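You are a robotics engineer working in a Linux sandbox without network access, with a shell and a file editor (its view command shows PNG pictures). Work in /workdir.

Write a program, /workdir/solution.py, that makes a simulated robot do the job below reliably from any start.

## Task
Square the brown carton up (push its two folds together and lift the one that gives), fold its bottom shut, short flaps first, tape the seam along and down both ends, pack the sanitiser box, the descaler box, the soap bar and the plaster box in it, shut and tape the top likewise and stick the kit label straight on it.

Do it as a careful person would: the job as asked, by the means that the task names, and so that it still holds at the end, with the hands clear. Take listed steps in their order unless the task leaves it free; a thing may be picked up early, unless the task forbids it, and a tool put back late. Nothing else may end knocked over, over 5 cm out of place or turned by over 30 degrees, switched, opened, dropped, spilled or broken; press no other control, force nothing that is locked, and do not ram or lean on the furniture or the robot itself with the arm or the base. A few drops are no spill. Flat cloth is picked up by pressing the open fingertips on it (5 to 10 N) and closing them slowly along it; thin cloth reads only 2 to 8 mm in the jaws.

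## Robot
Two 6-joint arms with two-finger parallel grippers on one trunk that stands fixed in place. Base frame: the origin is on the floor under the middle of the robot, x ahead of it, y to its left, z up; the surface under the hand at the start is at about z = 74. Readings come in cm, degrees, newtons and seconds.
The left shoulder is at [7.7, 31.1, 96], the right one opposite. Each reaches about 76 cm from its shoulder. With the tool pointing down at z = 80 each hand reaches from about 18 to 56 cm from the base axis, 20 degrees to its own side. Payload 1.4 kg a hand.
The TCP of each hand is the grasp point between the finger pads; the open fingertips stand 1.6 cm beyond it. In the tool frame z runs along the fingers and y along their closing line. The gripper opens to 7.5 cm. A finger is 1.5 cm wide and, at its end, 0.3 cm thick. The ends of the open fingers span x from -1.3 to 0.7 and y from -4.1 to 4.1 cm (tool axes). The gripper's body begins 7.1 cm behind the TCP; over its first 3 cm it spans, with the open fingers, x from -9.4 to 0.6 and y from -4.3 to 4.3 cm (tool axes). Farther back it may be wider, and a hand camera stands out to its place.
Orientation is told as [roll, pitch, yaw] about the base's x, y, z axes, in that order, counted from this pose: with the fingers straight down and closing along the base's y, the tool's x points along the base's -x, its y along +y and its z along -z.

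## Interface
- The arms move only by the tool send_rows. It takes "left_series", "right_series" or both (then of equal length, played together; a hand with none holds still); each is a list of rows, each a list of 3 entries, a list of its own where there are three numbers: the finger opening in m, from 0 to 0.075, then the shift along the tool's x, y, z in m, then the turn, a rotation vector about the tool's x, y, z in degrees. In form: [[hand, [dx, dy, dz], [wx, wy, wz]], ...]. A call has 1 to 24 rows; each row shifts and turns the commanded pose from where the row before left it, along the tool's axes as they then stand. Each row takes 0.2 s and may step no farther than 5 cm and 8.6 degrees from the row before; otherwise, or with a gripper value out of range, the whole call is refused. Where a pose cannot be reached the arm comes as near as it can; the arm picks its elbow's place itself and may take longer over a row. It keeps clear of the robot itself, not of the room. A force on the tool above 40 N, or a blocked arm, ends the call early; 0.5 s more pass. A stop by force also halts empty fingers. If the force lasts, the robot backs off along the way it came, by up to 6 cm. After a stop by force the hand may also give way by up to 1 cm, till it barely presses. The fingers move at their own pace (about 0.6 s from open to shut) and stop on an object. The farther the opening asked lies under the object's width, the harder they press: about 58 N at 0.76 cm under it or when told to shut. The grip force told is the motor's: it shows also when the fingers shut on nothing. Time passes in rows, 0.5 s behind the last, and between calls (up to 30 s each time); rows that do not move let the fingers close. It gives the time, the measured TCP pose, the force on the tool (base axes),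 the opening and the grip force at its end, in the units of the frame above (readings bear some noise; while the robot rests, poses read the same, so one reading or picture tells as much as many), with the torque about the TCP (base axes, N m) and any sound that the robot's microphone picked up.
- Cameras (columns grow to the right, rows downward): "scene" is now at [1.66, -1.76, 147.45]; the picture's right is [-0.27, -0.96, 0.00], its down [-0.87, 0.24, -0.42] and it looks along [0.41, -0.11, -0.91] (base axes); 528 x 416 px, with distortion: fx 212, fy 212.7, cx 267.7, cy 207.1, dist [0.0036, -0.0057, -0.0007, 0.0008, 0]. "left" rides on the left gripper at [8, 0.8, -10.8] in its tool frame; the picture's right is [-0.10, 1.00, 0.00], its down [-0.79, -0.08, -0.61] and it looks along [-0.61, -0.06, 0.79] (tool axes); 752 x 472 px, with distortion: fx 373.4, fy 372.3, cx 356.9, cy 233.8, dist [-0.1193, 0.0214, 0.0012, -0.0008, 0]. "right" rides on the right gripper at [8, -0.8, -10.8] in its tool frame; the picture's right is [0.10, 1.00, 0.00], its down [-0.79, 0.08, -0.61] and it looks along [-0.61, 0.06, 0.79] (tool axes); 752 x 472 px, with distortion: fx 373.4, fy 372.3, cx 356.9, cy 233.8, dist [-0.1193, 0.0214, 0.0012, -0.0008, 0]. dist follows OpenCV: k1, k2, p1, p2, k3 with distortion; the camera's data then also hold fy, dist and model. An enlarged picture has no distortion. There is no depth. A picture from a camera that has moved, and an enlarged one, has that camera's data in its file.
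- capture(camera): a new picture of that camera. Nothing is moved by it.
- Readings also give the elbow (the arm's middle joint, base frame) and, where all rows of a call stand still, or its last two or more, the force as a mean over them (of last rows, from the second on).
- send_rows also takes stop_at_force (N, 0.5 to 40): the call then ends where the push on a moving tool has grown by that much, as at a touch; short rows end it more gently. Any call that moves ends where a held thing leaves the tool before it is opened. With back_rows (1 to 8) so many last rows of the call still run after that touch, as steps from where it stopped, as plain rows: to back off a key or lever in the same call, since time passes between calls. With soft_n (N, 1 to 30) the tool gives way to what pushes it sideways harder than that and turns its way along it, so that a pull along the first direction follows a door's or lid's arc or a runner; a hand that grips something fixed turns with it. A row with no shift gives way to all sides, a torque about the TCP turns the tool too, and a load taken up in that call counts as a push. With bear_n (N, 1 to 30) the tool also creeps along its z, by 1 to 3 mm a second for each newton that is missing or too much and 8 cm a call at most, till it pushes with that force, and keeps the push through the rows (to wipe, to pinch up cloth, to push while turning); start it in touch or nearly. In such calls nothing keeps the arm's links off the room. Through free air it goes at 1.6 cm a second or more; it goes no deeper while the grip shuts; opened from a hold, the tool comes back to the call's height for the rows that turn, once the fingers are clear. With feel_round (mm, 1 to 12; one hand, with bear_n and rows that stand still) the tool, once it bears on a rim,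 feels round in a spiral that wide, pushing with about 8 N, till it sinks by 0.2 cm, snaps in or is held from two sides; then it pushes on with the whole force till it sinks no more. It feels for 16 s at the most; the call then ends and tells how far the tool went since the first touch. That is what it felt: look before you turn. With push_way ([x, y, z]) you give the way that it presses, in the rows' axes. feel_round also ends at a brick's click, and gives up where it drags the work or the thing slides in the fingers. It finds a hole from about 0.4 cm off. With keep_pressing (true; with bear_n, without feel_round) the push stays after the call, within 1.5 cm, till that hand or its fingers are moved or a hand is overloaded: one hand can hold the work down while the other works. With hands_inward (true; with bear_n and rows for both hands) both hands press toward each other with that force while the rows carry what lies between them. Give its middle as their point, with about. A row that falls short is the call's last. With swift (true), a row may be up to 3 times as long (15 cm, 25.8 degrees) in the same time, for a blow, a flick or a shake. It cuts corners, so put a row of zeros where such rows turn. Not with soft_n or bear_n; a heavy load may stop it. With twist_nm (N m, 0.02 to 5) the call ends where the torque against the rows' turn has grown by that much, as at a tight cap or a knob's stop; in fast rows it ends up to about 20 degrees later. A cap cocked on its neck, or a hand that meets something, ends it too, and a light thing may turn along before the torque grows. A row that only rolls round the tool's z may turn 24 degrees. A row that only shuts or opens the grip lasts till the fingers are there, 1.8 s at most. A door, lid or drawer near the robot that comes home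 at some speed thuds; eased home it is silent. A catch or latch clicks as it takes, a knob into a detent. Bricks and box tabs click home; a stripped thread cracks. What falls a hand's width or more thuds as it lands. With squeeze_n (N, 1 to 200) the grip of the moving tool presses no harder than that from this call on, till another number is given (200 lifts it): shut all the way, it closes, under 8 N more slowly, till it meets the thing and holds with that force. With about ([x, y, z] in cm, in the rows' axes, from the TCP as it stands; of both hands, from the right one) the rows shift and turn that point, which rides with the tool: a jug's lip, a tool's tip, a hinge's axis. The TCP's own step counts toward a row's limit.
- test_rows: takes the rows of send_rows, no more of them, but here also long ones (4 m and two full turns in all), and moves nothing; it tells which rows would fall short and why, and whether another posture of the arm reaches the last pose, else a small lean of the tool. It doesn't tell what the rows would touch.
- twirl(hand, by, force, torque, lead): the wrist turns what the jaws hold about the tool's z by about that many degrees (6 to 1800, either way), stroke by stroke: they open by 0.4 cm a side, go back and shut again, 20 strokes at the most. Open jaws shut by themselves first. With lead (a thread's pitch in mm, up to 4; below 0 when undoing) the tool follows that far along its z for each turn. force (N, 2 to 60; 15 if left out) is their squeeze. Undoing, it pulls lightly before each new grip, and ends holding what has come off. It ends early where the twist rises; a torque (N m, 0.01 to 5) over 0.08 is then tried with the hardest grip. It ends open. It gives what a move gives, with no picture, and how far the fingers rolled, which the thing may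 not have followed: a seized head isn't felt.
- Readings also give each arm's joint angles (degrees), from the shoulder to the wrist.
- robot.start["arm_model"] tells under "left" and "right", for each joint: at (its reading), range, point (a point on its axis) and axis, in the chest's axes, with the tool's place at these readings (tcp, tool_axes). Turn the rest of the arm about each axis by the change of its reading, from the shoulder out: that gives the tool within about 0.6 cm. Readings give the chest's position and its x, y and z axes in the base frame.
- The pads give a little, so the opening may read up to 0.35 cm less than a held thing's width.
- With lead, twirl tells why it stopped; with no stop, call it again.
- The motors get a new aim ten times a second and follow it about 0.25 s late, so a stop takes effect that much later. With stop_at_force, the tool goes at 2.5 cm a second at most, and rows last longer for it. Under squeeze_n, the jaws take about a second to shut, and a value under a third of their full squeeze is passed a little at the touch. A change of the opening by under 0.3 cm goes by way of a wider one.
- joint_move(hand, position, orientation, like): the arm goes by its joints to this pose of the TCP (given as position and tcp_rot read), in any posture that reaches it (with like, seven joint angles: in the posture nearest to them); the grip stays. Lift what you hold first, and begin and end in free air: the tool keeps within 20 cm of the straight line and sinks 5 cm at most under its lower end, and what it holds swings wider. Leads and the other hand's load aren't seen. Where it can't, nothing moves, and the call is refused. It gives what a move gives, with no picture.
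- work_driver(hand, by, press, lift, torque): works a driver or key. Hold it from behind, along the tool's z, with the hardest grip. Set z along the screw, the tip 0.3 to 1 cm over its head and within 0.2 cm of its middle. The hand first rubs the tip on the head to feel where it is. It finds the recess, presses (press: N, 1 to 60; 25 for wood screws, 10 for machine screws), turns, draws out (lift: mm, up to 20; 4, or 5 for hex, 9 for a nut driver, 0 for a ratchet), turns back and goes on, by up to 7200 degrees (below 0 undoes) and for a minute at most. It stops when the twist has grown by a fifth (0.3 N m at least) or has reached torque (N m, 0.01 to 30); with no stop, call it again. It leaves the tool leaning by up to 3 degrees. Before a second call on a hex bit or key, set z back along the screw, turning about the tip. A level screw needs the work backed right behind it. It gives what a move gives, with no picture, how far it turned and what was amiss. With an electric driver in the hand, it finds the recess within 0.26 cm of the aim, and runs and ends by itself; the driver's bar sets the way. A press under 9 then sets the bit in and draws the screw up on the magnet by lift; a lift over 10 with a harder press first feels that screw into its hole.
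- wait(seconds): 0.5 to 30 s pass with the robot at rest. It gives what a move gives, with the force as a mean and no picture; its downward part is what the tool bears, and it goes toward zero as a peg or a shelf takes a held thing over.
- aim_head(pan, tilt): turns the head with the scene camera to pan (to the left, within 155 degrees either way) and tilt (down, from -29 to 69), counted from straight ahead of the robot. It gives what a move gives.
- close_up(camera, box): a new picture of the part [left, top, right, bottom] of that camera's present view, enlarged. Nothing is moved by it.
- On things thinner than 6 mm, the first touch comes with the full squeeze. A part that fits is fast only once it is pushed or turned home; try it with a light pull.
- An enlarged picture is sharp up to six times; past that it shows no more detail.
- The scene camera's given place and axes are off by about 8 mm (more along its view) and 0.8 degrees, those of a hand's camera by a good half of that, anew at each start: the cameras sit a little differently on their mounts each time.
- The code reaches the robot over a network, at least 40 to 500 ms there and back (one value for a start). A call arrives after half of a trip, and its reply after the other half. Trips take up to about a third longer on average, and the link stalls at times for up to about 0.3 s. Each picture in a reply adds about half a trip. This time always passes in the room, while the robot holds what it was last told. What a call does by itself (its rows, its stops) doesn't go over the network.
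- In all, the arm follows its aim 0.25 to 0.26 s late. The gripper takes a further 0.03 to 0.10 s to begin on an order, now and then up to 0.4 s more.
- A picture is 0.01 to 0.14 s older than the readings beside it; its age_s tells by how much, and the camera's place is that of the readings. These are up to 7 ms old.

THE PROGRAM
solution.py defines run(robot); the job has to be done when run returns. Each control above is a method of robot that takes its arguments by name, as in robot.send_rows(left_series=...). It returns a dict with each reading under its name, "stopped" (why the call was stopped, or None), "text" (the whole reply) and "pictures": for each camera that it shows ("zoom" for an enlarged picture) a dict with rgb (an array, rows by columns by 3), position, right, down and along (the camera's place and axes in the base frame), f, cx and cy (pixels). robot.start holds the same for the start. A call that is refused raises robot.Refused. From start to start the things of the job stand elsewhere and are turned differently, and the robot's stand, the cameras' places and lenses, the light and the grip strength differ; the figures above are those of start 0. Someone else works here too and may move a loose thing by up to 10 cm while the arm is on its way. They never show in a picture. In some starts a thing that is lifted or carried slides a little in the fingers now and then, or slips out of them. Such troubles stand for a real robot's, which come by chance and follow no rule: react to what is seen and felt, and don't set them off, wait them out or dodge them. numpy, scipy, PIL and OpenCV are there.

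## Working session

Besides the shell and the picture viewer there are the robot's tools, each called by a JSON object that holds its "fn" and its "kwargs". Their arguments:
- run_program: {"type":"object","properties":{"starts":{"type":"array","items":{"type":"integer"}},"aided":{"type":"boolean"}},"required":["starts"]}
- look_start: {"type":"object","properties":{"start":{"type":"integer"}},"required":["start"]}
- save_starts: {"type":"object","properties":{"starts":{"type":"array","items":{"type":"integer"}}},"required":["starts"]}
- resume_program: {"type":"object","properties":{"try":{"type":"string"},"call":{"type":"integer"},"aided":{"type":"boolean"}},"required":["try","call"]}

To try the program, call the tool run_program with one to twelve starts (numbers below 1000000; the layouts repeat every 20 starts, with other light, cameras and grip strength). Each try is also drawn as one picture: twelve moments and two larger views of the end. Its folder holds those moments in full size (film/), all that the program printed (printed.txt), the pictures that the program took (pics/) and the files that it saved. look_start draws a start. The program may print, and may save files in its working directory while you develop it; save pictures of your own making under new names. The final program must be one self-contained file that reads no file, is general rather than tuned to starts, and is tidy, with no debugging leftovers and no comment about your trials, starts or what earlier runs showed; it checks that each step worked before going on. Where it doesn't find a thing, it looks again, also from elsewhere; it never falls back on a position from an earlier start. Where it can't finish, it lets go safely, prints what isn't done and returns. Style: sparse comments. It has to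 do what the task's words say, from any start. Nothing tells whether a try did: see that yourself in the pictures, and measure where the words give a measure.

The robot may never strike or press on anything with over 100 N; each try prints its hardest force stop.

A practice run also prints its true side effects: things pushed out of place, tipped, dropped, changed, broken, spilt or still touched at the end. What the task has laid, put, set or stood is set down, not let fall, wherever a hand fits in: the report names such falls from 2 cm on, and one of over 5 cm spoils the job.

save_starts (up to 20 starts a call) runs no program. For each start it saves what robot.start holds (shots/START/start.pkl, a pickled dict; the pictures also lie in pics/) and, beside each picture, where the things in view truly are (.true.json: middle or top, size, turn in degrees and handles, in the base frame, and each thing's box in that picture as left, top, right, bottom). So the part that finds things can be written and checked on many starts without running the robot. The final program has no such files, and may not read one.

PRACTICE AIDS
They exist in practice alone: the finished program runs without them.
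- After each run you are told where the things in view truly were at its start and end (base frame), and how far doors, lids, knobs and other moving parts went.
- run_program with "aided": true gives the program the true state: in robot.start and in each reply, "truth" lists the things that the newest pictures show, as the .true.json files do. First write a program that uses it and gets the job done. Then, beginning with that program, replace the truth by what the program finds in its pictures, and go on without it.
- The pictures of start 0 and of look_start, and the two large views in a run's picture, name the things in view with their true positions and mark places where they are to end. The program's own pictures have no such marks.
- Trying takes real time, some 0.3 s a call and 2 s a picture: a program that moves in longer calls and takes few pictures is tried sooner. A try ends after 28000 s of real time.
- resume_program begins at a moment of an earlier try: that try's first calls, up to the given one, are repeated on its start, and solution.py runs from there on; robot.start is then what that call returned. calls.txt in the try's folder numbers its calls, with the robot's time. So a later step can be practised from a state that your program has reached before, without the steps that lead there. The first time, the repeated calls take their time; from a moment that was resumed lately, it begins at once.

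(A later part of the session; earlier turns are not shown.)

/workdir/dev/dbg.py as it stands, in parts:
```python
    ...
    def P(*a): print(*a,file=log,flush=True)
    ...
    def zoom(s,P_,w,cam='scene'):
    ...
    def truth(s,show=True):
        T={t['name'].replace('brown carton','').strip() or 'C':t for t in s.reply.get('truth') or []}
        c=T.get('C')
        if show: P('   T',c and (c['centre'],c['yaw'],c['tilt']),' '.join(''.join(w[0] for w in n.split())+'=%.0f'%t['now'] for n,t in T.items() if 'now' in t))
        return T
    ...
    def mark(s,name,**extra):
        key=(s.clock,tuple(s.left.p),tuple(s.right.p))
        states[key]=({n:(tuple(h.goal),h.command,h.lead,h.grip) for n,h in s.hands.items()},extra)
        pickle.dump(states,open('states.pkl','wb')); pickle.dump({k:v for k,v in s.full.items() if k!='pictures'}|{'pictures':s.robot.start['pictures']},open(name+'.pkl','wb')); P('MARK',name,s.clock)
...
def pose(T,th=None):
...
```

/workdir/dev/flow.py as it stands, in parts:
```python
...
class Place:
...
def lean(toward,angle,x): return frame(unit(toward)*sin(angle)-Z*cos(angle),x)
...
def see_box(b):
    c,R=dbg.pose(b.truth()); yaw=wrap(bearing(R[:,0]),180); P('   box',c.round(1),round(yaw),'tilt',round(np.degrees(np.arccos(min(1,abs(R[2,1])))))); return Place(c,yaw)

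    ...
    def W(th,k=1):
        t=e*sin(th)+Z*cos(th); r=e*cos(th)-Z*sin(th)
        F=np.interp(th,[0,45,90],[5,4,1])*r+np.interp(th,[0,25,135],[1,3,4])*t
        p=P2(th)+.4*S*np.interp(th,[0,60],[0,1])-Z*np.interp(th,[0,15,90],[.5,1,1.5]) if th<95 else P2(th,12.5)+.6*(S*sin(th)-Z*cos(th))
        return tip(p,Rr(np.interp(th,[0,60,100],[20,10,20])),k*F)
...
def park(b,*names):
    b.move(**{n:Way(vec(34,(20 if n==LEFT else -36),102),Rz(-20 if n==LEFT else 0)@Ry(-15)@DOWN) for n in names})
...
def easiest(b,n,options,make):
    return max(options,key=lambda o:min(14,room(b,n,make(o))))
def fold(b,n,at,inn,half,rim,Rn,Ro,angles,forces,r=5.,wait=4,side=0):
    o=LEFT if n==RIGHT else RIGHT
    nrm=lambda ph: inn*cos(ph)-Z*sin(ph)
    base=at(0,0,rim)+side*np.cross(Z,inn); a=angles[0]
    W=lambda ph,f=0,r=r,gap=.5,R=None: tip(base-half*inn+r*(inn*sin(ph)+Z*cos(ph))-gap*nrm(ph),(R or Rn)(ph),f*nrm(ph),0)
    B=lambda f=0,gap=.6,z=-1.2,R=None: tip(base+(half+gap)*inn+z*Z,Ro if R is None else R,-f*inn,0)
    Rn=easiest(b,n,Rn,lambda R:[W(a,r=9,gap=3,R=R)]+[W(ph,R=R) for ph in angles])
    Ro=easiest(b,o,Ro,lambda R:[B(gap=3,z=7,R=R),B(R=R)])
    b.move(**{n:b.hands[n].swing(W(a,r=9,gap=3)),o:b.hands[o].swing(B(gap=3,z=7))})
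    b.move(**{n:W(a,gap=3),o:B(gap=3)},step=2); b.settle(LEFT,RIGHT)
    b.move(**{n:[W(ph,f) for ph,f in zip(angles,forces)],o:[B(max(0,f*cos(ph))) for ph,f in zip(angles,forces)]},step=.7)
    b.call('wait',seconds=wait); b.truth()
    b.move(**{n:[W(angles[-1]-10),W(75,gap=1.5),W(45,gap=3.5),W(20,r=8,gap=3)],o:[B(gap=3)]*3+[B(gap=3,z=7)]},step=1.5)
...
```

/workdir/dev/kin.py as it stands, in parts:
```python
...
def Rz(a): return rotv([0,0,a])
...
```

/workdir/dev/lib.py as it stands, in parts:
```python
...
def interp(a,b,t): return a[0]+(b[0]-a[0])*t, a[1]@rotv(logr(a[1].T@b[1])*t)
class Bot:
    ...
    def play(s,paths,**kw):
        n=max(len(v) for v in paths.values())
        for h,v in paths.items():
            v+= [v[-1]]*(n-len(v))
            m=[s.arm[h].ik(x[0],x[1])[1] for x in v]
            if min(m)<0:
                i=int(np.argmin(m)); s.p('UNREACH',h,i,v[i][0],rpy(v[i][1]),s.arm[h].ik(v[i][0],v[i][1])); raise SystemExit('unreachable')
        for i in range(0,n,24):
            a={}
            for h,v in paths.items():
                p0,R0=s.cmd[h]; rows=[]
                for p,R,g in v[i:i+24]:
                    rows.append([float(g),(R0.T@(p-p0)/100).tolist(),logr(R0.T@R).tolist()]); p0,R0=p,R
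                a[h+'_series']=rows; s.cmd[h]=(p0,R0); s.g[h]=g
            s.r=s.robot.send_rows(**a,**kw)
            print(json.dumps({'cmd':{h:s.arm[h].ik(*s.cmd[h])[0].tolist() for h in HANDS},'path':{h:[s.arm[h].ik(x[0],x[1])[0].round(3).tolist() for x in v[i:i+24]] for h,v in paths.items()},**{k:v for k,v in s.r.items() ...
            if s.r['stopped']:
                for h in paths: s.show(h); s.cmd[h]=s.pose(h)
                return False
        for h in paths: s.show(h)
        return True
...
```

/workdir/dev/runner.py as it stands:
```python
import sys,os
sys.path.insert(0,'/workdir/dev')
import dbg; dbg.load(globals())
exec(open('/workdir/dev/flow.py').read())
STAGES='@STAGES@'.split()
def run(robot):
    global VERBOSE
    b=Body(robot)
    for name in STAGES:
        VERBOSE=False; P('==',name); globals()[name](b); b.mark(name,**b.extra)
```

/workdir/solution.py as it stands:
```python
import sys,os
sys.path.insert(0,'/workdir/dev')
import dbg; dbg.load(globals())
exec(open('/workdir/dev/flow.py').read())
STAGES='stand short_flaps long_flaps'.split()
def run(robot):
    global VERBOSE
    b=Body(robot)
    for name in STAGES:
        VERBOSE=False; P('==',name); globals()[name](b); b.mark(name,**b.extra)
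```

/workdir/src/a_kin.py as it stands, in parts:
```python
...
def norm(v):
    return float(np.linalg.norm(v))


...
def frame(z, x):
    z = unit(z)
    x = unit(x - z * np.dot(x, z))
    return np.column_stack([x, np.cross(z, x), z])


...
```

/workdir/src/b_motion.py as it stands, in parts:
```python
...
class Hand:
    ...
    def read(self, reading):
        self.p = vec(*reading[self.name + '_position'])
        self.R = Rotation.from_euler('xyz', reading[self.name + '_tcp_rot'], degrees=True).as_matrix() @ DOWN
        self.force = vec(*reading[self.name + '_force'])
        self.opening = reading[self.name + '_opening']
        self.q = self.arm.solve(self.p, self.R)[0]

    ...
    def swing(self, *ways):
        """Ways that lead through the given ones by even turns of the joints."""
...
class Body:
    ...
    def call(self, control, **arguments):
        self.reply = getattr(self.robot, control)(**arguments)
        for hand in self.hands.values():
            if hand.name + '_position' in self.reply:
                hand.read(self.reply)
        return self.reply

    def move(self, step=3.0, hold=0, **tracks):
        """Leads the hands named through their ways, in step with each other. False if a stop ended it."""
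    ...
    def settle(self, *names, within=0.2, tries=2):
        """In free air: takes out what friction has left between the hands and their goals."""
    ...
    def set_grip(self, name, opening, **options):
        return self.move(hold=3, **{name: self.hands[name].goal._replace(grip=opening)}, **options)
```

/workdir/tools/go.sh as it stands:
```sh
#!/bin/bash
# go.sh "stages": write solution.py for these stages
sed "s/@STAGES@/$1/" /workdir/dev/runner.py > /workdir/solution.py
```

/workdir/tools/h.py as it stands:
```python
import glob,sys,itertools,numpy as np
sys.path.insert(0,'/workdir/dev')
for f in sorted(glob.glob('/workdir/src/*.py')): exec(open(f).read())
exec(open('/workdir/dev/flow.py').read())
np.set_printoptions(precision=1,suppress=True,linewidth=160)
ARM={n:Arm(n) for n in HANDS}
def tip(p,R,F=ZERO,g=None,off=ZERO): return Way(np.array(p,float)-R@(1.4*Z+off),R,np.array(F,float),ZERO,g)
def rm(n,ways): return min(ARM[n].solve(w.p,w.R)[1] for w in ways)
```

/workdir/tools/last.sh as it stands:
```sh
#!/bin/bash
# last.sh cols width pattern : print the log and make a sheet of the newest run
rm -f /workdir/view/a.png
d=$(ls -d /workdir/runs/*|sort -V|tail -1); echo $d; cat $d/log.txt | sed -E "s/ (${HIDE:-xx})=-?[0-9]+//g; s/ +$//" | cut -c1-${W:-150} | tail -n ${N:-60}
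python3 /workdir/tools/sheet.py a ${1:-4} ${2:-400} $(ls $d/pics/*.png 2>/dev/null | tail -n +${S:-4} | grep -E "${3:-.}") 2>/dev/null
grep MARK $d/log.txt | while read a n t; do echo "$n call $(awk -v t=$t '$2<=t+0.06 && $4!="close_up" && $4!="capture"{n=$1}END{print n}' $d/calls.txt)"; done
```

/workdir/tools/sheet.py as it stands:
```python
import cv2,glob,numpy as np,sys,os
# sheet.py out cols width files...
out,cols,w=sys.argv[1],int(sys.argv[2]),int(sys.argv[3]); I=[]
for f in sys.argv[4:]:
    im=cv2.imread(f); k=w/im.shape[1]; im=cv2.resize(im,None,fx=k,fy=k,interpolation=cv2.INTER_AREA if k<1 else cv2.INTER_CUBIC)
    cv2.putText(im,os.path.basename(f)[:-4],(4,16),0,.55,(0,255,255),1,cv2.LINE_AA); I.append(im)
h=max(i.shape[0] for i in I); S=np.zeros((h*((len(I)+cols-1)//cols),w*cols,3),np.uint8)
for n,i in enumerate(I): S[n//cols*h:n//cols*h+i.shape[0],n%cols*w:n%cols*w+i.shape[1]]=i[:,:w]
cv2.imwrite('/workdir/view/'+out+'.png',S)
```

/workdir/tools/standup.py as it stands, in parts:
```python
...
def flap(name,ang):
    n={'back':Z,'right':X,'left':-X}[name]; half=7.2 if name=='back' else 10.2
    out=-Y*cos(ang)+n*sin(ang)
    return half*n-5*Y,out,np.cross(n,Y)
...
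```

```bash
cd /workdir; cat tools/rec.py; cat > /tmp/r.py <<'E'
exec(open('/workdir/tools/h.py').read())
import json
L=[json.loads(l) for l in open(sys.argv[1]+'/rec.jsonl')]
at=Place((43,-17.4),-26)
for r in L[int(sys.argv[2]):int(sys.argv[3])]:
    A=ARM[r['h']]; f=lambda q:(lambda p,R:at.R.T@(p+1.4*R[:,2]-at.o))(*A.pose(np.array(q)))
    print(r['h'][0],'goal',f(r['goal']),'is',f(r['q']),'F',at.R.T@np.array(r['F']))
E
python3 /tmp/r.py runs/065_start2 10 30
```

```text
import json,glob,sys,numpy as np
np.set_printoptions(precision=1,suppress=True,linewidth=190,sign=' ')
d=sorted(glob.glob('/workdir/runs/*'))[-1] if len(sys.argv)<2 else sys.argv[1]
for l in open(d+'/rec.jsonl'):
    r=json.loads(l); q,g,c=(np.array(r[k]) for k in('q','goal','cmd'))
    print(r['h'][0],g.round(),'q-goal',q-g,'cmd-q',c-q,'F',r['F'] if any(r['F']) else '')
l goal [-24.1  29.7  26.6] is [-23.9  29.9  26.6] F [0. 0. 0.]
r goal [13.9  0.1 25.6] is [14.1  0.3 25.9] F [0. 0. 0.]
l goal [-13.2  -0.   23.9] is [-13.5  -0.1  23.3] F [0. 0. 0.]
r goal [13.6  0.1 21.4] is [13.5  0.  21.2] F [0. 0. 0.]
l goal [-13.2  -0.   15.7] is [-13.5  -0.   14.9] F [0. 0. 0.]
l goal [-13.2  -0.   15.7] is [-13.   -0.3  15.5] F [0. 0. 0.]
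r goal [13.6  0.1 21.4] is [13.7  0.1 21.3] F [0. 0. 0.]
l goal [-13.2  -0.   15.7] is [-13.1  -0.2  15.4] F [0. 0. 0.]
r goal [ 6.2  0.1 14.2] is [10.4  1.3 17.1] F [ 3.2  0.  -3.8]
l goal [-10.8  -0.   15.7] is [-11.1  -0.4  15.3] F [0. 0. 0.]
r goal [10.3  0.1 25.4] is [10.3  0.  25.3] F [0. 0. 0.]
l goal [-13.2  -0.   23.9] is [-13.   -0.4  24.1] F [0. 0. 0.]
l goal [-16.4  -2.   25.6] is [-16.4  -1.8  25.4] F [0. 0. 0.]
r goal [10.7 -2.2 23.9] is [10.5 -2.4 23.5] F [0. 0. 0.]
l goal [-16.   -2.   21.6] is [-16.1  -1.9  21.5] F [0. 0. 0.]
r goal [10.7 -2.2 15.7] is [10.7 -2.2 15.9] F [0. 0. 0.]
l goal [-16.   -2.   21.6] is [-15.8  -2.1  21.5] F [0. 0. 0.]
l goal [-16.   -2.   21.6] is [-15.9  -2.1  21.5] F [0. 0. 0.]
r goal [10.7 -2.2 15.7] is [10.6 -2.3 15.4] F [0. 0. 0.]
l goal [-8.4 -2.1 14.1] is [-9.8 -2.7 14.2] F [-3.2  0.  -3.8]
```

```bash
cd /workdir; python3 - <<'E'
s=open('dev/flow.py').read()
old="    b.move(**{n:[W(ph,f) for ph,f in zip(angles,forces)],o:[B(max(0,f*cos(ph))) for ph,f in zip(angles,forces)]},step=.7)\n"
new="""    for ph,f in zip(angles,forces):
        b.move(**{n:W(ph,f),o:B(max(0,f*cos(ph)))},step=.7)
        h=b.hands[n]; L=lambda h: at.R.T@(h.p+1.4*h.R[:,2]-at.o)
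        P(ph,L(h.goal).round(1),L(h).round(1),(at.R.T@h.force).round(),L(b.hands[o]).round(1)); b.truth()
        if ph in (20,70): b.call('capture',camera=n); b.zoom(at(4,0,20),45)
    raise SystemExit
"""
assert old in s
open('/tmp/flow_bak.py','w').write(s)
open('dev/flow.py','w').write(s.replace(old,new).replace('raise SystemExit','b.mark("x"); raise Trouble'))
E
tools/go.sh "short_flaps"; sed -i 's/        VERBOSE=False; P(.==.,name); globals()\[name\](b); b.mark(name,\*\*b.extra)/        VERBOSE=False; P("==",name)\n        try: globals()[name](b)\n        except Trouble as t:\n            P("TROUBLE",t)\n            if os.getcwd()=="\/tmp\/dry": print("TROUBLE",name,t)\n            return\n        b.mark(name,**b.extra)/' dev/runner.py; tools/go.sh short_flaps; tail -12 solution.py
```

```text
STAGES='short_flaps'.split()
def run(robot):
    global VERBOSE
    b=Body(robot)
    for name in STAGES:
        VERBOSE=False; P("==",name)
        try: globals()[name](b)
        except Trouble as t:
            P("TROUBLE",t)
            if os.getcwd()=="/tmp/dry": print("TROUBLE",name,t)
            return
        b.mark(name,**b.extra)
```

{"fn": "resume_program", "kwargs": {"try": "065_start2", "call": 35, "aided": true}}

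```text
start 2: the program ran to its end; ended at 106 s after 17 calls; force stops 0; side effects: kit carton right bottom is still touched; picture: runs/066_start2/film.png
truly, at the start (base frame, cm): brown carton middle [46.9, -7.4, 74.2], turned -81.0 degrees; sanitiser box middle [36.3, 16.4, 76.6], turned 75.0 degrees; brown carton inside top [42.5, -8.2, 81.3], turned -81.0 degrees; descaler box middle [38.9, 28.1, 76.3], turned 80.0 degrees; soap bar middle [44.5, 14.5, 76.1], turned 75.0 degrees; plaster box middle [47.1, 26.3, 76.2], turned 80.0 degrees; kit label middle [57.5, 16.2, 81.5], turned -77.0 degrees; brown carton left bottom flap middle [38.2, -5.8, 74.8], turned to 0.0 degrees (shut 90.0, open 0.0); brown carton front bottom flap middle [38.4, -8.9, 74.2], turned to 0.0 degrees (shut 90.0, open 0.0); brown carton left wall middle [46.4, -4.5, 74.8], turned to 2.0 degrees (shut 90.0, open 0.0); brown carton back bottom flap middle [40.7, -22.7, 75.1], turned to 0.0 degrees (shut 90.0, open 0.0); brown carton back wall middle [49.2, -21.2, 75.1], turned to 178.0 degrees (shut 90.0, open 0.0); brown carton left top flap middle [54.5, -3.1, 74.8], turned to 0.0 degrees (shut 90.0, open 0.0); stores board middle [41.7, 21.3, 74.4], turned 77.0 degrees; brown carton front top flap middle [55.4, -6.0, 74.2], turned to 0.0 degrees (shut 90.0, open 0.0); brown carton back top flap middle [57.7, -19.8, 75.1], turned to 0.0 degrees (shut 90.0, open 0.0)
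truly, at the end (base frame, cm): brown carton middle [40.1, -23.6, 86.6], turned -24.0 degrees; brown carton inside top [43.3, -17.2, 91.0], turned -24.0 degrees; soap bar middle [44.5, 14.5, 76.1], turned 75.0 degrees; plaster box middle [47.1, 26.3, 76.2], turned 80.0 degrees; kit label middle [57.5, 16.2, 81.5], turned -77.0 degrees; brown carton right bottom flap middle [50.0, -20.1, 89.0], turned to 123.0 degrees (shut 90.0, open 0.0); brown carton left wall middle [34.1, -13.0, 87.0], turned to 87.5 degrees (shut 90.0, open 0.0); brown carton right wall middle [52.6, -21.4, 86.1], turned to 87.5 degrees (shut 90.0, open 0.0); brown carton left bottom flap middle [34.4, -13.1, 95.3], turned to 0.0 degrees (shut 90.0, open 0.0); brown carton front bottom flap middle [40.5, -23.8, 95.2], turned to 0.4 degrees (shut 90.0, open 0.0); brown carton back wall middle [46.6, -10.8, 86.6], turned to 92.5 degrees (shut 90.0, open 0.0); brown carton left top flap middle [33.8, -12.8, 78.8], turned to 0.1 degrees (shut 90.0, open 0.0); brown carton back bottom flap middle [47.5, -9.7, 94.9], turned to -22.9 degrees (shut 90.0, open 0.0); brown carton right top flap middle [52.2, -21.2, 77.9], turned to 0.6 degrees (shut 90.0, open 0.0); brown carton back top flap middle [46.2, -10.7, 77.9], turned to 1.2 degrees (shut 90.0, open 0.0); brown carton front top flap middle [39.8, -23.4, 77.9], turned to -0.1 degrees (shut 90.0, open 0.0)
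truly, parts that move: brown carton left bottom flap turns from 90 (shut) to 0 (open) degrees: 0 at the start, 0 to 0 on the way, 0 at the end; brown carton front bottom flap turns from 90 (shut) to 0 (open) degrees: 0 at the start, 0 to 0.4 on the way, 0.4 at the end; brown carton left wall turns from 90 (shut) to 0 (open) degrees: 2 at the start, 2 to 89.6 on the way, 87.5 at the end; brown carton back bottom flap turns from 90 (shut) to 0 (open) degrees: 0 at the start, -23.4 to 0 on the way, -22.9 at the end; brown carton back wall turns from 90 (shut) to 0 (open) degrees: 178 at the start, 90.4 to 178 on the way, 92.5 at the end; brown carton left top flap turns from 90 (shut) to 0 (open) degrees: 0 at the start, 0 to 0.1 on the way, 0.1 at the end; brown carton front top flap turns from 90 (shut) to 0 (open) degrees: 0 at the start, -0.1 to 1.3 on the way, -0.1 at the end; brown carton back top flap turns from 90 (shut) to 0 (open) degrees: 0 at the start, -0.8 to 1.2 on the way, 1.2 at the end
```

```bash
cd /workdir; S=1 HIDE="bw|.tf|rw" tools/last.sh 2 500 "zoom|[1-9]._right"
```

```text
/workdir/runs/066_start2
resumed /workdir/runs/065_start2/states.pkl
== short_flaps
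   T ([39.8, -23.6, 86.1], -24.0, 90) fbf=0 rbf=-1 lbf=0 lw=86 bbf=-23
   box [ 43.  -17.2  86.1] -25 tilt 0
-5 [11.1  0.  21.6] [11.9 -0.1 21.9] [3. 2. 1.] [-11.   -0.5  15.6]
   T ([39.3, -23.6, 86.1], -23.0, 90) rbf=6 lbf=0 lw=86 fbf=0 bbf=-23
0 [10.7  0.  21.7] [11.6 -0.  22.1] [4. 2. 1.] [-11.   -0.5  15.5]
   T ([39.3, -23.6, 86.2], -23.0, 90) rbf=7 lw=86 lbf=0 fbf=0 bbf=-23
20 [ 9.   0.  21.6] [ 8.8 -0.1 21.1] [6. 2. 2.] [-10.9  -0.4  15.6]
   T ([39.3, -23.6, 86.1], -24.0, 90) rbf=28 lw=86 lbf=0 fbf=0 bbf=-23
45 [ 7.1  0.  20.6] [ 7.9 -0.1 20.7] [ 3. -2.  0.] [-10.9  -0.4  15.6]
   T ([39.3, -23.6, 86.1], -24.0, 90) rbf=34 lw=86 lbf=0 fbf=0 bbf=-23
70 [ 5.8 -0.  19. ] [ 7.3  0.1 19.7] [ 1. -2.  4.] [-10.9  -0.4  15.6]
   T ([39.3, -23.6, 86.1], -24.0, 90) rbf=50 lw=86 lbf=0 fbf=0 bbf=-23
90 [ 5.4 -0.  17.4] [ 6.6  0.2 17.9] [2. 1. 8.] [-11.   -0.4  15.5]
   T ([39.3, -23.6, 86.1], -24.0, 90) rbf=81 lw=86 lbf=0 fbf=0 bbf=-23
110 [ 5.5 -0.  15.7] [ 6.9  0.1 16.2] [ 1. -1.  6.] [-10.9  -0.3  15.5]
   T ([39.6, -23.4, 86.1], -24.0, 90) rbf=108 lw=88 lbf=0 fbf=0 bbf=-23
130 [ 6.2  0.  14.2] [ 8.   0.  15.5] [-3. -1.  7.] [-10.9  -0.3  15.5]
   T ([40.1, -23.6, 86.6], -24.0, 90) rbf=123 lw=88 lbf=0 fbf=0 bbf=-23
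MARK x 105.9
TROUBLE
x call 52
```

View /workdir/view/a.png

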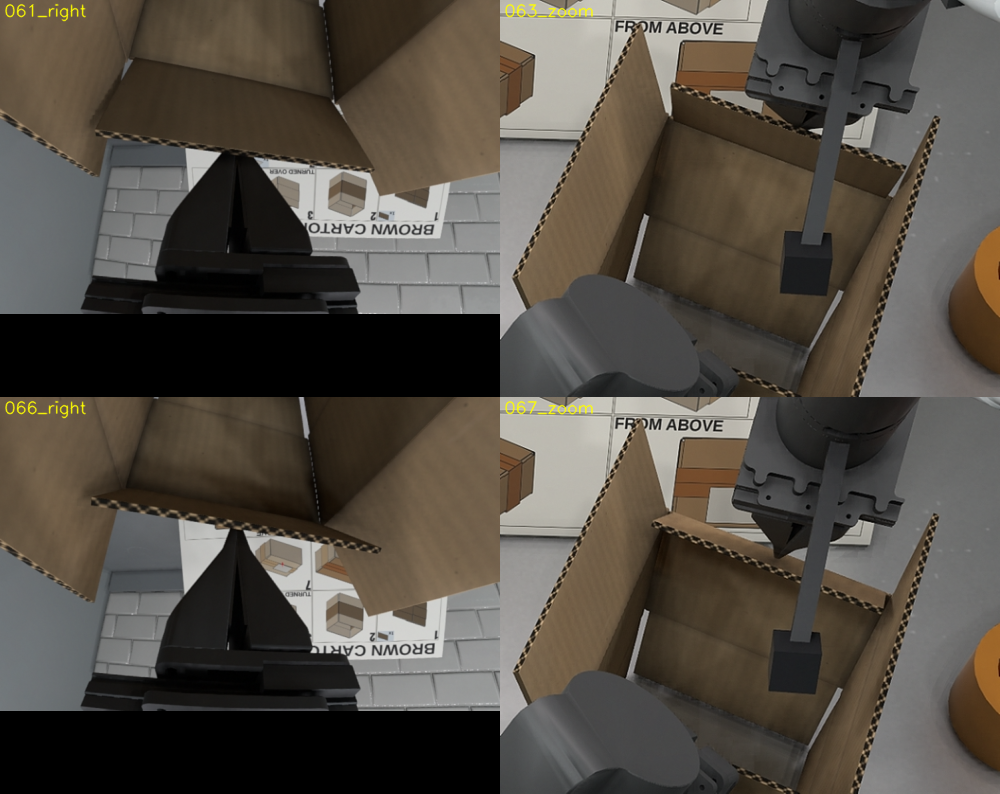

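```bash
cd /workdir; cp /tmp/flow_bak.py dev/flow.py
python3 - <<'E'
s=open('dev/flow.py').read()
a=s.index('def fold('); b=s.index('TILT=15')
s=s[:a]+'''def fingertip(h): return h.p+1.4*h.R[:,2]
def fold(b,n,at,inn,half,rim,Rn,Ro,start,end,f,r=5.3,wait=4,side=0):
    o=LEFT if n==RIGHT else RIGHT
    nrm=lambda ph: inn*cos(ph)-Z*sin(ph)
    base=at(0,0,rim)+side*np.cross(Z,inn); hinge=base-half*inn
    W=lambda ph,F=ZERO,r=r,gap=.5,R=None: tip(hinge+r*(inn*sin(ph)+Z*cos(ph))-gap*nrm(ph),(R or Rn)(ph),F,0)
    B=lambda f=0,gap=.6,z=-1.2,R=None: tip(base+(half+gap)*inn+z*Z,Ro if R is None else R,-f*inn,0)
    Rn=easiest(b,n,Rn,lambda R:[W(start,r=9,gap=3,R=R)]+[W(ph,R=R) for ph in np.linspace(start,end,5)])
    Ro=easiest(b,o,Ro,lambda R:[B(gap=3,z=7,R=R),B(R=R)])
    b.move(**{n:b.hands[n].swing(W(start,r=9,gap=3)),o:b.hands[o].swing(B(gap=3,z=7))})
    b.move(**{n:W(start,gap=3),o:B(gap=3)},step=2); b.settle(LEFT,RIGHT)
    b.move(**{n:W(start),o:B()},step=1)
    ph=max(start,0)
    for _ in range(12):
        goal=min(ph+24,end); way=min(90,ph+14)
        b.move(**{n:W(goal,f*nrm(way)),o:B(f*cos(way),gap=.6 if way<80 else 2)},step=.6)
        d=fingertip(b.hands[n])-hinge; now=np.degrees(np.arctan2(d@inn,d[2])+np.arcsin(.5/max(1,np.hypot(d@inn,d[2]))))
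        T=b.truth(False); P('   ',round(goal),round(now),round(np.hypot(d@inn,d[2]),1),f,b.hands[n].force.round(),[round(t['now']) for k,t in T.items() if 'flap' in k and t['now']>5],T.get('C',{}).get('centre'))
        if now>end-7: break
        if now<ph+10: f+=1.5
        ph=max(now,ph)
    b.call('wait',seconds=wait); b.truth()
    b.move(**{n:[W(min(end,100)-10),W(75,gap=1.5),W(45,gap=3.5),W(20,r=8,gap=3)],o:[B(gap=3)]*3+[B(gap=3,z=7)]},step=1.5)
def leaning(e,az,first,last=None):
    d=Rz(az)@e
    return lambda ph: lean(d,np.interp(ph,(10,70),(first,last or first)),-d)
def short_flaps(b,rim=16.9,deep=145):
    at=see_box(b); e,m=at.u,at.v
    fold(b,RIGHT,at,-e,10.17,rim,[leaning(e,az,l,25) for l,az in ((30,0),(38,8),(45,12),(52,15))],[leaning(e,-25,58)(0)],-10,deep,4.5)
    at=see_box(b); e,m=at.u,at.v
    fold(b,LEFT,at,e,10.17,rim,[leaning(e,az,l) for l,az in ((32,0),(35,-15),(40,-22))],[frame(.6*m+k*e-Z,-m) for k in (.2,.4,.6,.8)],-5,deep,4.5,side=-1)
    see_box(b)
def long_flaps(b,rim=17.25):
    for n in RIGHT,LEFT:
        at=see_box(b); e,m=at.u,at.v
        R={LEFT:[frame(-k*m+j*e-Z,-e) for k,j in ((.6,.7),(.7,1),(.9,1.3))],RIGHT:[frame(.6*m+.25*e-Z,-X)]}
        fold(b,n,at,m if n==RIGHT else -m,7.17,rim,[lambda ph,R=R:R for R in R[n]],R[LEFT if n==RIGHT else RIGHT],-20,90,6.5,r=5.5,wait=3,side=2 if n==RIGHT else -2)
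    park(b,LEFT,RIGHT); see_box(b)
'''+s[b:]
open('dev/flow.py','w').write(s)
E
tools/go.sh "short_flaps long_flaps"; python3 tools/dry.py runs/065*/stand.pkl
```

```text
dry ok
```

{"fn": "resume_program", "kwargs": {"try": "065_start2", "call": 35, "aided": true}}

```text
start 2: the program ran to its end; ended at 184 s after 49 calls; force stops 0; side effects: none; picture: runs/067_start2/film.png
truly, at the start (base frame, cm): brown carton middle [46.9, -7.4, 74.2], turned -81.0 degrees; sanitiser box middle [36.3, 16.4, 76.6], turned 75.0 degrees; brown carton inside top [42.5, -8.2, 81.3], turned -81.0 degrees; descaler box middle [38.9, 28.1, 76.3], turned 80.0 degrees; soap bar middle [44.5, 14.5, 76.1], turned 75.0 degrees; plaster box middle [47.1, 26.3, 76.2], turned 80.0 degrees; kit label middle [57.5, 16.2, 81.5], turned -77.0 degrees; brown carton left bottom flap middle [38.2, -5.8, 74.8], turned to 0.0 degrees (shut 90.0, open 0.0); brown carton front bottom flap middle [38.4, -8.9, 74.2], turned to 0.0 degrees (shut 90.0, open 0.0); brown carton left wall middle [46.4, -4.5, 74.8], turned to 2.0 degrees (shut 90.0, open 0.0); brown carton back bottom flap middle [40.7, -22.7, 75.1], turned to 0.0 degrees (shut 90.0, open 0.0); brown carton back wall middle [49.2, -21.2, 75.1], turned to 178.0 degrees (shut 90.0, open 0.0); brown carton left top flap middle [54.5, -3.1, 74.8], turned to 0.0 degrees (shut 90.0, open 0.0); stores board middle [41.7, 21.3, 74.4], turned 77.0 degrees; brown carton front top flap middle [55.4, -6.0, 74.2], turned to 0.0 degrees (shut 90.0, open 0.0); brown carton back top flap middle [57.7, -19.8, 75.1], turned to 0.0 degrees (shut 90.0, open 0.0)
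truly, at the end (base frame, cm): brown carton middle [37.3, -26.4, 86.1], turned -22.0 degrees; sanitiser box middle [36.3, 16.4, 76.6], turned 75.0 degrees; brown carton inside top [40.0, -19.8, 90.6], turned -22.0 degrees; descaler box middle [38.9, 28.1, 76.3], turned 80.0 degrees; soap bar middle [44.5, 14.5, 76.1], turned 75.0 degrees; plaster box middle [47.1, 26.3, 76.2], turned 80.0 degrees; kit label middle [57.5, 16.2, 81.5], turned -77.0 degrees; brown carton front bottom flap middle [38.3, -23.9, 93.5], turned to 49.8 degrees (shut 90.0, open 0.0); brown carton left bottom flap middle [34.1, -17.5, 90.9], turned to 88.6 degrees (shut 90.0, open 0.0); brown carton right bottom flap middle [46.5, -22.3, 90.9], turned to 88.6 degrees (shut 90.0, open 0.0); brown carton back bottom flap middle [42.2, -15.9, 93.4], turned to 50.8 degrees (shut 90.0, open 0.0); brown carton right wall middle [49.7, -23.8, 86.1], turned to 87.4 degrees (shut 90.0, open 0.0); brown carton left wall middle [30.9, -16.0, 86.1], turned to 87.4 degrees (shut 90.0, open 0.0); brown carton front top flap middle [37.3, -26.3, 77.5], turned to 1.9 degrees (shut 90.0, open 0.0); stores board middle [41.7, 21.3, 74.4], turned 77.0 degrees; brown carton back wall middle [43.3, -13.4, 86.1], turned to 92.6 degrees (shut 90.0, open 0.0)
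truly, parts that move: brown carton left bottom flap turns from 90 (shut) to 0 (open) degrees: 0 at the start, -1.4 to 122.3 on the way, 88.6 at the end; brown carton front bottom flap turns from 90 (shut) to 0 (open) degrees: 0 at the start, -1.5 to 90.3 on the way, 49.8 at the end; brown carton left wall turns from 90 (shut) to 0 (open) degrees: 2 at the start, 2 to 90.8 on the way, 87.4 at the end; brown carton back bottom flap turns from 90 (shut) to 0 (open) degrees: 0 at the start, -35.7 to 90.3 on the way, 50.8 at the end; brown carton back wall turns from 90 (shut) to 0 (open) degrees: 178 at the start, 89.2 to 178 on the way, 92.6 at the end; brown carton left top flap turns from 90 (shut) to 0 (open) degrees: 0 at the start, -2.3 to 0.1 on the way, -0.9 at the end; brown carton front top flap turns from 90 (shut) to 0 (open) degrees: 0 at the start, -1 to 2 on the way, 1.9 at the end; brown carton back top flap turns from 90 (shut) to 0 (open) degrees: 0 at the start, -2.1 to 19.4 on the way, 6.6 at the end
```

```bash
cd /workdir; HIDE="bw|.tf|rw" tools/last.sh
```

```text
/workdir/runs/067_start2
resumed /workdir/runs/065_start2/states.pkl
== short_flaps
   T ([39.8, -23.6, 86.1], -24.0, 90) fbf=0 rbf=-1 lbf=0 lw=86 bbf=-23
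   box [ 43.  -17.2  86.1] -25 tilt 0
    24 33 5.1 4.5 [ 6. -1.  1.] [34] [39.2, -23.9, 86.3]
    57 57 5.4 4.5 [ 1. -2.  3.] [57] [39.3, -23.6, 86.1]
    81 83 5.8 4.5 [ 0. -2.  6.] [82] [39.3, -23.6, 86.1]
    107 113 5.9 4.5 [ 1. -1.  3.] [111] [39.5, -23.5, 86.1]
    137 136 6.5 4.5 [-1.  2.  4.] [137] [39.5, -23.5, 86.1]
    145 142 7.0 4.5 [-4. -0.  2.] [143] [39.5, -23.5, 86.1]
   T ([39.5, -23.5, 86.1], -25.0, 90) rbf=143 lw=87 lbf=0 fbf=0 bbf=-23
   T ([40.4, -23.9, 86.1], -26.0, 90) lbf=-1 rbf=84 fbf=0 bbf=-23 lw=87
   box [ 43.9 -17.6  86.1] -27 tilt 0
    24 22 4.5 4.5 [-6.  5.  0.] [22, 84] [40.2, -23.7, 86.1]
    46 45 4.4 4.5 [-6.  4.  2.] [43, 84] [40.2, -23.7, 86.1]
    69 69 4.3 4.5 [-6.  5.  4.] [68, 84] [40.2, -23.7, 86.1]
    93 98 5.4 4.5 [ 1. -0.  4.] [102, 84] [40.7, -24.2, 86.1]
    122 140 5.4 4.5 [ 1. -0.  3.] [122, 84] [37.3, -22.1, 86.1]
   T ([37.3, -22.1, 86.1], -29.0, 90) lbf=122 lw=87 rbf=84 fbf=-2 bbf=-23
   T ([37.0, -22.1, 86.1], -29.0, 90) lbf=71 fbf=-2 rbf=84 bbf=-23 lw=87
   box [ 40.8 -15.9  86.1] -30 tilt 0
MARK short_flaps 139.2
== long_flaps
   T ([37.0, -22.1, 86.1], -29.0, 90) lbf=71 fbf=-2 rbf=84 bbf=-23 lw=87
   box [ 40.8 -15.9  86.1] -30 tilt 0
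    24 27 5.9 6.5 [-4. -7.  2.] [10, 80, 84] [37.6, -22.0, 88.5]
    51 47 6.1 6.5 [-4. -6. 10.] [16, 80, 84, 16] [38.7, -20.7, 87.6]
    71 55 7.0 6.5 [-6. -9. 19.] [23, 80, 84, 15] [39.4, -20.5, 88.1]
    79 58 6.8 8.0 [-8. -9. 22.] [25, 81, 84, 15] [39.5, -20.5, 88.1]
    82 59 6.9 9.5 [ -9. -11.  25.] [27, 82, 85, 15] [39.5, -20.5, 88.1]
    83 92 4.7 11.0 [-2. -6. 13.] [90, 90, 90, 19] [38.3, -21.4, 86.1]
   T ([38.3, -21.4, 86.1], -33.0, 92) fbf=90 bbf=-36 lbf=90 rbf=90 lw=88
   T ([37.4, -24.8, 86.2], -24.0, 90) bbf=-23 fbf=50 lbf=88 rbf=85 lw=88
   box [ 40.6 -18.4  86.1] -25 tilt 0
    24 28 5.4 6.5 [1. 7. 1.] [27, 50, 88, 86, 8] [37.5, -25.0, 86.1]
    52 58 4.9 6.5 [2. 6. 5.] [58, 50, 87, 88, 8] [37.5, -25.0, 86.1]
    82 90 4.6 6.5 [-0.  5.  8.] [90, 50, 90, 90, 8] [37.5, -25.0, 86.1]
   T ([37.5, -25.1, 86.1], -24.0, 90) bbf=90 fbf=50 lbf=90 rbf=90 lw=89
   T ([37.3, -26.4, 86.1], -22.0, 90) fbf=50 lbf=89 rbf=89 bbf=51 lw=87
   box [ 40.3 -19.9  86.1] -23 tilt 0
MARK long_flaps 183.6
short_flaps call 60
long_flaps call 84
```

```bash
cd /workdir; sed -i 's/at=Place((43,-17.4),-26)/at=Place(*eval(sys.argv[4]))/' /tmp/r.py; cp /tmp/r.py tools/tips.py; python3 tools/tips.py runs/067_start2 0 99 "(43.9,-17.6),-27" | sed -n '28,42p'
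```

```text
l goal [-13.6  -1.   21.9] is [-13.5  -1.2  21.7] F [0. 0. 0.]
r goal [13.1 -1.  15.7] is [13.5 -0.8 15.8] F [0. 0. 0.]
l goal [-13.6  -1.   21.9] is [-13.5  -1.1  21.7] F [0. 0. 0.]
r goal [13.1 -1.  15.7] is [13.5 -0.9 15.7] F [0. 0. 0.]
l goal [-11.2  -1.   22.1] is [-11.2  -1.   21.9] F [0. 0. 0.]
r goal [10.7 -1.  15.7] is [10.7 -1.  15.6] F [0. 0. 0.]
l goal [-8.5 -1.  21.9] is [-8.9 -0.9 21.3] F [ 4.4  0.  -1.1]
r goal [10.7 -1.  15.7] is [10.7 -1.  15.4] F [-4.4 -0.   0. ]
l goal [-6.7 -1.  20.9] is [-7.4 -1.  20.3] F [ 3.6  0.  -2.7]
r goal [10.7 -1.  15.7] is [10.8 -1.  15.4] F [-3.6 -0.   0. ]
l goal [-5.4 -1.  19.2] is [-6.4 -1.1 18.9] F [ 2.3  0.  -3.9]
r goal [10.7 -1.  15.7] is [10.8 -1.1 15.5] F [-2.3 -0.   0. ]
l goal [-4.9 -1.  17.1] is [-4.8 -1.1 16.6] F [ 0.6  0.  -4.5]
r goal [12.1 -1.  15.7] is [11.6 -1.2 15.4] F [-0.6 -0.   0. ]
l goal [-5.4 -1.  14.5] is [-6.3 -0.6 13.1] F [ 0.   0.  -4.5]
```

```bash
cd /workdir
python3 - <<'E'
s=open('dev/flow.py').read()
a=s.index('def fold('); b=s.index('TILT=15')
s=s[:a]+'''class Flap:
    def __init__(s,at,inn,half,rim,side=0):
        s.inn=inn; s.hinge=at(0,0,rim)+side*at.v*(half>9)+side*at.u*(half<9)-half*inn
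    def normal(s,ph): return s.inn*cos(ph)-Z*sin(ph)
    def point(s,ph,r,gap=0): return s.hinge+r*(s.inn*sin(ph)+Z*cos(ph))-gap*s.normal(ph)
    def angle(s,p):
        d=p-s.hinge; return np.degrees(np.arctan2(d@s.inn,d[2])+np.arcsin(.5/max(1,np.hypot(d@s.inn,d[2]))))
def press_flap(b,n,flap,R,ph,end,f,brace,r=5.3):
    o=LEFT if n==RIGHT else RIGHT
    for _ in range(10):
        goal=min(ph+24,end); way=min(90,ph+14)
        b.move(**{n:tip(flap.point(goal,r,.5),R(goal),f*flap.normal(way)),o:brace(f*cos(way))},step=.6)
        now=flap.angle(fingertip(b.hands[n]))
        T=b.truth(False); P('   ',round(goal),round(now),round(norm(fingertip(b.hands[n])-flap.hinge),1),f,[round(t['now']) for k,t in T.items() if 'flap' in k and abs(t['now'])>5],T.get('C',{}).get('centre'))
        if now>end-5: break
        if now<min(ph+10,end): f+=1.2
        ph=max(now,ph)
    return now
def over(flap,R,start): return [tip(flap.point(start,9,3),R(start),g=0),tip(flap.point(start,5.3,3),R(start),g=0)]
def off(flap,R): return [tip(flap.point(*a),R(a[0])) for a in ((90,5.3,.5),(75,5.3,1.5),(45,5.3,3.5),(20,8,3))]
def pick_lean(b,n,flap,options,start,end):
    return easiest(b,n,options,lambda R:over(flap,R,start)+[tip(flap.point(ph,5.3),R(ph)) for ph in np.linspace(start,end,5)])
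def leaning(e,az,first,last=None):
    d=Rz(az)@e
    return lambda ph: lean(d,np.interp(ph,(10,70),(first,last or first)),-d)
def short_flaps(b,rim=16.9,deep=148):
    near_flap(b,rim,deep); far_flap(b,rim,deep)
def near_flap(b,rim=16.9,deep=148):
    at=see_box(b); e,m=at.u,at.v
    near,far=Flap(at,e,10.17,rim,-1),Flap(at,-e,10.17,rim,-2)
    R=pick_lean(b,LEFT,near,[leaning(e,az,l) for l,az in ((28,0),(32,-15),(40,-22))],-5,deep)
    K=lambda o,back=0,F=ZERO,g=None: (lambda R: Way(far.point(o[0],4.8)-back*R[:,2],R,F,grip=g))(frame(m*sin(o[1])-cos(o[1])*(Z*cos(o[0])-e*sin(o[0])),-m))
    o=easiest(b,RIGHT,[(0,25),(5,30),(10,30),(15,35),(20,35)],lambda o:[K(o,5),K(o)]); P('   anchor',o)
    up,down=over(near,R,-5)
    b.move(left=b.left.swing(up),right=b.right.swing(K(o,6,g=4)))
    b.move(left=down,right=K(o),step=2); b.settle(LEFT,RIGHT); b.set_grip(RIGHT,0)
    b.move(left=tip(near.point(-5,5.3,.5),R(0)),step=1)
    press_flap(b,LEFT,near,R,0,deep,4.5,lambda f:K(o,F=-f*e-5*Z))
    b.call('wait',seconds=5); b.truth()
    b.move(left=off(near,R),right=K(o),step=1.5); b.set_grip(RIGHT,3); b.move(right=K(o,5),step=2)
def wall(flap,R,f=0,gap=.6,z=-1.2): return tip(flap.point(0,z,gap),R,f*flap.inn,0)
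def far_flap(b,rim=16.9,deep=148):
    at=see_box(b); e,m=at.u,at.v
    near,far=Flap(at,e,10.17,rim,2),Flap(at,-e,10.17,rim,-1)
    R=pick_lean(b,RIGHT,far,[leaning(e,az,l,24) for l,az in ((30,0),(38,8),(45,12),(52,15))],-10,deep); B=leaning(e,-25,58)(0)
    up,down=over(far,R,-10)
    b.move(right=b.right.swing(up),left=b.left.swing(wall(near,B,gap=3,z=5)))
    b.move(right=down,left=wall(near,B,gap=3),step=2); b.settle(LEFT,RIGHT)
    b.move(right=tip(far.point(-10,5.3,.5),R(0)),left=wall(near,B),step=1)
    ph=press_flap(b,RIGHT,far,R,0,85,4.5,lambda f:wall(near,B,f))
    top=lambda z,f=0: tip(near.point(90,1.3,z),B,-f*Z)
    b.move(left=[wall(near,B,gap=1.5),wall(near,B,gap=1.5,z=2.5),top(2),top(.4),top(.4,7)],step=1.2)
    press_flap(b,RIGHT,far,R,ph,deep,4.5,lambda f:top(.4,7))
    b.call('wait',seconds=5); b.truth()
    b.move(right=off(far,R),left=[top(.4,7),top(.4),top(4)],step=1.5)
def long_flaps(b,rim=17.25):
    for n,o in (RIGHT,LEFT),(LEFT,RIGHT):
        at=see_box(b); e,m=at.u,at.v
        F={LEFT:Flap(at,-m,7.17,rim,-2),RIGHT:Flap(at,m,7.17,rim,-2)}
        Rs={LEFT:[frame(-k*m+j*e-Z,-e) for k,j in ((.6,.7),(.7,1),(.9,1.3))],RIGHT:[frame(.6*m+.25*e-Z,-X)]}
        R=pick_lean(b,n,F[n],[lambda ph,R=R:R for R in Rs[n]],-20,90)
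        B=easiest(b,o,Rs[o],lambda R:[wall(F[o],R,gap=5,z=7),wall(F[o],R)])
        up,down=over(F[n],R,-20)
        b.move(**{n:b.hands[n].swing(up),o:b.hands[o].swing(wall(F[o],B,gap=6,z=8))})
        b.move(**{n:down,o:wall(F[o],B,gap=4)},step=2); b.settle(LEFT,RIGHT)
        b.move(**{n:tip(F[n].point(-20,5.3,.5),R(0)),o:wall(F[o],B)},step=1)
        press_flap(b,n,F[n],R,0,90,6.5,lambda f:wall(F[o],B,f),r=5.5)
        b.call('wait',seconds=3); b.truth()
        b.move(**{n:off(F[n],R),o:[wall(F[o],B,gap=4)]*3+[wall(F[o],B,gap=6,z=7)]},step=1.5)
    park(b,LEFT,RIGHT); see_box(b)
'''+s[b:]
open('dev/flow.py','w').write(s)
E
SPOTS="(46,-17),(44,-14),(43,-17),(41,-21),(40,-25)" AZ="-25" python3 tools/reach.py "near_flap near_flap(b,9.9) far_flap far_flap(b,9.9) long_flaps long_flaps(b,10.3)"; grep anchor /tmp/dry/log.txt | tr -d '\n'; tools/go.sh "near_flap far_flap long_flaps"; python3 tools/dry.py runs/065*/stand.pkl
```

```text
(46, -17) -25 L17far R22far   |L21q4 R19q4     |L21q4 R26far    |L21q4 R27far    |L18q4 R17q4     |L18q4 R17q4     
(44, -14) -25 L15far R19far   |L16far R19far   |L21q4 R17far    |L22q4 R15far    |L18far R17q4    |L18q4 R17q4     
(43, -17) -25 L20q4 R20q4     |L19far R23far   |L22q4 R22far    |L23q4 R22far    |L15far R17q4    |L18q4 R17q4     
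(41, -21) -25 L15far R19q4    |L21q4 R24q4     |L22q4 R16far    |L23q4 R21q4     |L12far R17q4    |L18q4 R17q4     
(40, -25) -25 L3far R16q4     |L12far R21q4    |L23q4 R20far    |L22q4 R21q4     |L18q4 R17q4     |L17far R17q4    
   anchor (10, 30)   anchor (5, 30)   anchor (5, 30)   anchor (0, 25)   anchor (5, 30)   anchor (0, 25)   anchor (5, 30)   anchor (0, 25)   anchor (5, 30)   anchor (0, 25)dry ok
```

{"fn": "resume_program", "kwargs": {"try": "065_start2", "call": 35, "aided": true}}

```text
start 2: the program ran to its end; ended at 196 s after 56 calls; force stops 0; side effects: none; picture: runs/068_start2/film.png
truly, at the start (base frame, cm): brown carton middle [46.9, -7.4, 74.2], turned -81.0 degrees; sanitiser box middle [36.3, 16.4, 76.6], turned 75.0 degrees; brown carton inside top [42.5, -8.2, 81.3], turned -81.0 degrees; descaler box middle [38.9, 28.1, 76.3], turned 80.0 degrees; soap bar middle [44.5, 14.5, 76.1], turned 75.0 degrees; plaster box middle [47.1, 26.3, 76.2], turned 80.0 degrees; kit label middle [57.5, 16.2, 81.5], turned -77.0 degrees; brown carton left bottom flap middle [38.2, -5.8, 74.8], turned to 0.0 degrees (shut 90.0, open 0.0); brown carton front bottom flap middle [38.4, -8.9, 74.2], turned to 0.0 degrees (shut 90.0, open 0.0); brown carton left wall middle [46.4, -4.5, 74.8], turned to 2.0 degrees (shut 90.0, open 0.0); brown carton back bottom flap middle [40.7, -22.7, 75.1], turned to 0.0 degrees (shut 90.0, open 0.0); brown carton back wall middle [49.2, -21.2, 75.1], turned to 178.0 degrees (shut 90.0, open 0.0); brown carton left top flap middle [54.5, -3.1, 74.8], turned to 0.0 degrees (shut 90.0, open 0.0); stores board middle [41.7, 21.3, 74.4], turned 77.0 degrees; brown carton front top flap middle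 [55.4, -6.0, 74.2], turned to 0.0 degrees (shut 90.0, open 0.0); brown carton back top flap middle [57.7, -19.8, 75.1], turned to 0.0 degrees (shut 90.0, open 0.0)
truly, at the end (base frame, cm): brown carton middle [41.3, -24.4, 86.1], turned -16.0 degrees; sanitiser box middle [36.3, 16.4, 76.6], turned 75.0 degrees; brown carton inside top [43.3, -17.5, 90.6], turned -16.0 degrees; descaler box middle [38.9, 28.1, 76.3], turned 80.0 degrees; soap bar middle [44.5, 14.5, 76.1], turned 75.0 degrees; plaster box middle [47.1, 26.3, 76.2], turned 80.0 degrees; kit label middle [57.5, 16.2, 81.5], turned -77.0 degrees; brown carton front bottom flap middle [42.1, -21.9, 93.6], turned to 48.9 degrees (shut 90.0, open 0.0); brown carton left bottom flap middle [37.1, -15.9, 90.9], turned to 88.4 degrees (shut 90.0, open 0.0); brown carton right bottom flap middle [49.9, -19.3, 90.9], turned to 88.4 degrees (shut 90.0, open 0.0); brown carton left wall middle [33.7, -14.8, 86.1], turned to 87.9 degrees (shut 90.0, open 0.0); brown carton back bottom flap middle [45.0, -13.4, 93.5], turned to 50.4 degrees (shut 90.0, open 0.0); brown carton front top flap middle [41.3, -24.3, 77.5], turned to 1.9 degrees (shut 90.0, open 0.0); stores board middle [41.7, 21.3, 74.4], turned 77.0 degrees; brown carton right wall middle [53.3, -20.4, 86.1], turned to 87.9 degrees (shut 90.0, open 0.0); red tape gun middle [47.4, -44.4, 76.9], turned 8.0 degrees
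truly, parts that move: brown carton left bottom flap turns from 90 (shut) to 0 (open) degrees: 0 at the start, 0 to 135.8 on the way, 88.4 at the end; brown carton front bottom flap turns from 90 (shut) to 0 (open) degrees: 0 at the start, -1 to 90.3 on the way, 48.9 at the end; brown carton left wall turns from 90 (shut) to 0 (open) degrees: 2 at the start, 2 to 92.6 on the way, 87.9 at the end; brown carton back bottom flap turns from 90 (shut) to 0 (open) degrees: 0 at the start, -22.9 to 90 on the way, 50.4 at the end; brown carton back wall turns from 90 (shut) to 0 (open) degrees: 178 at the start, 87.4 to 178 on the way, 92.1 at the end; brown carton left top flap turns from 90 (shut) to 0 (open) degrees: 0 at the start, 0 to 0.1 on the way, 0.1 at the end; brown carton front top flap turns from 90 (shut) to 0 (open) degrees: 0 at the start, -1.3 to 3 on the way, 1.9 at the end; brown carton back top flap turns from 90 (shut) to 0 (open) degrees: 0 at the start, -0.9 to 2.9 on the way, -0.9 at the end
```

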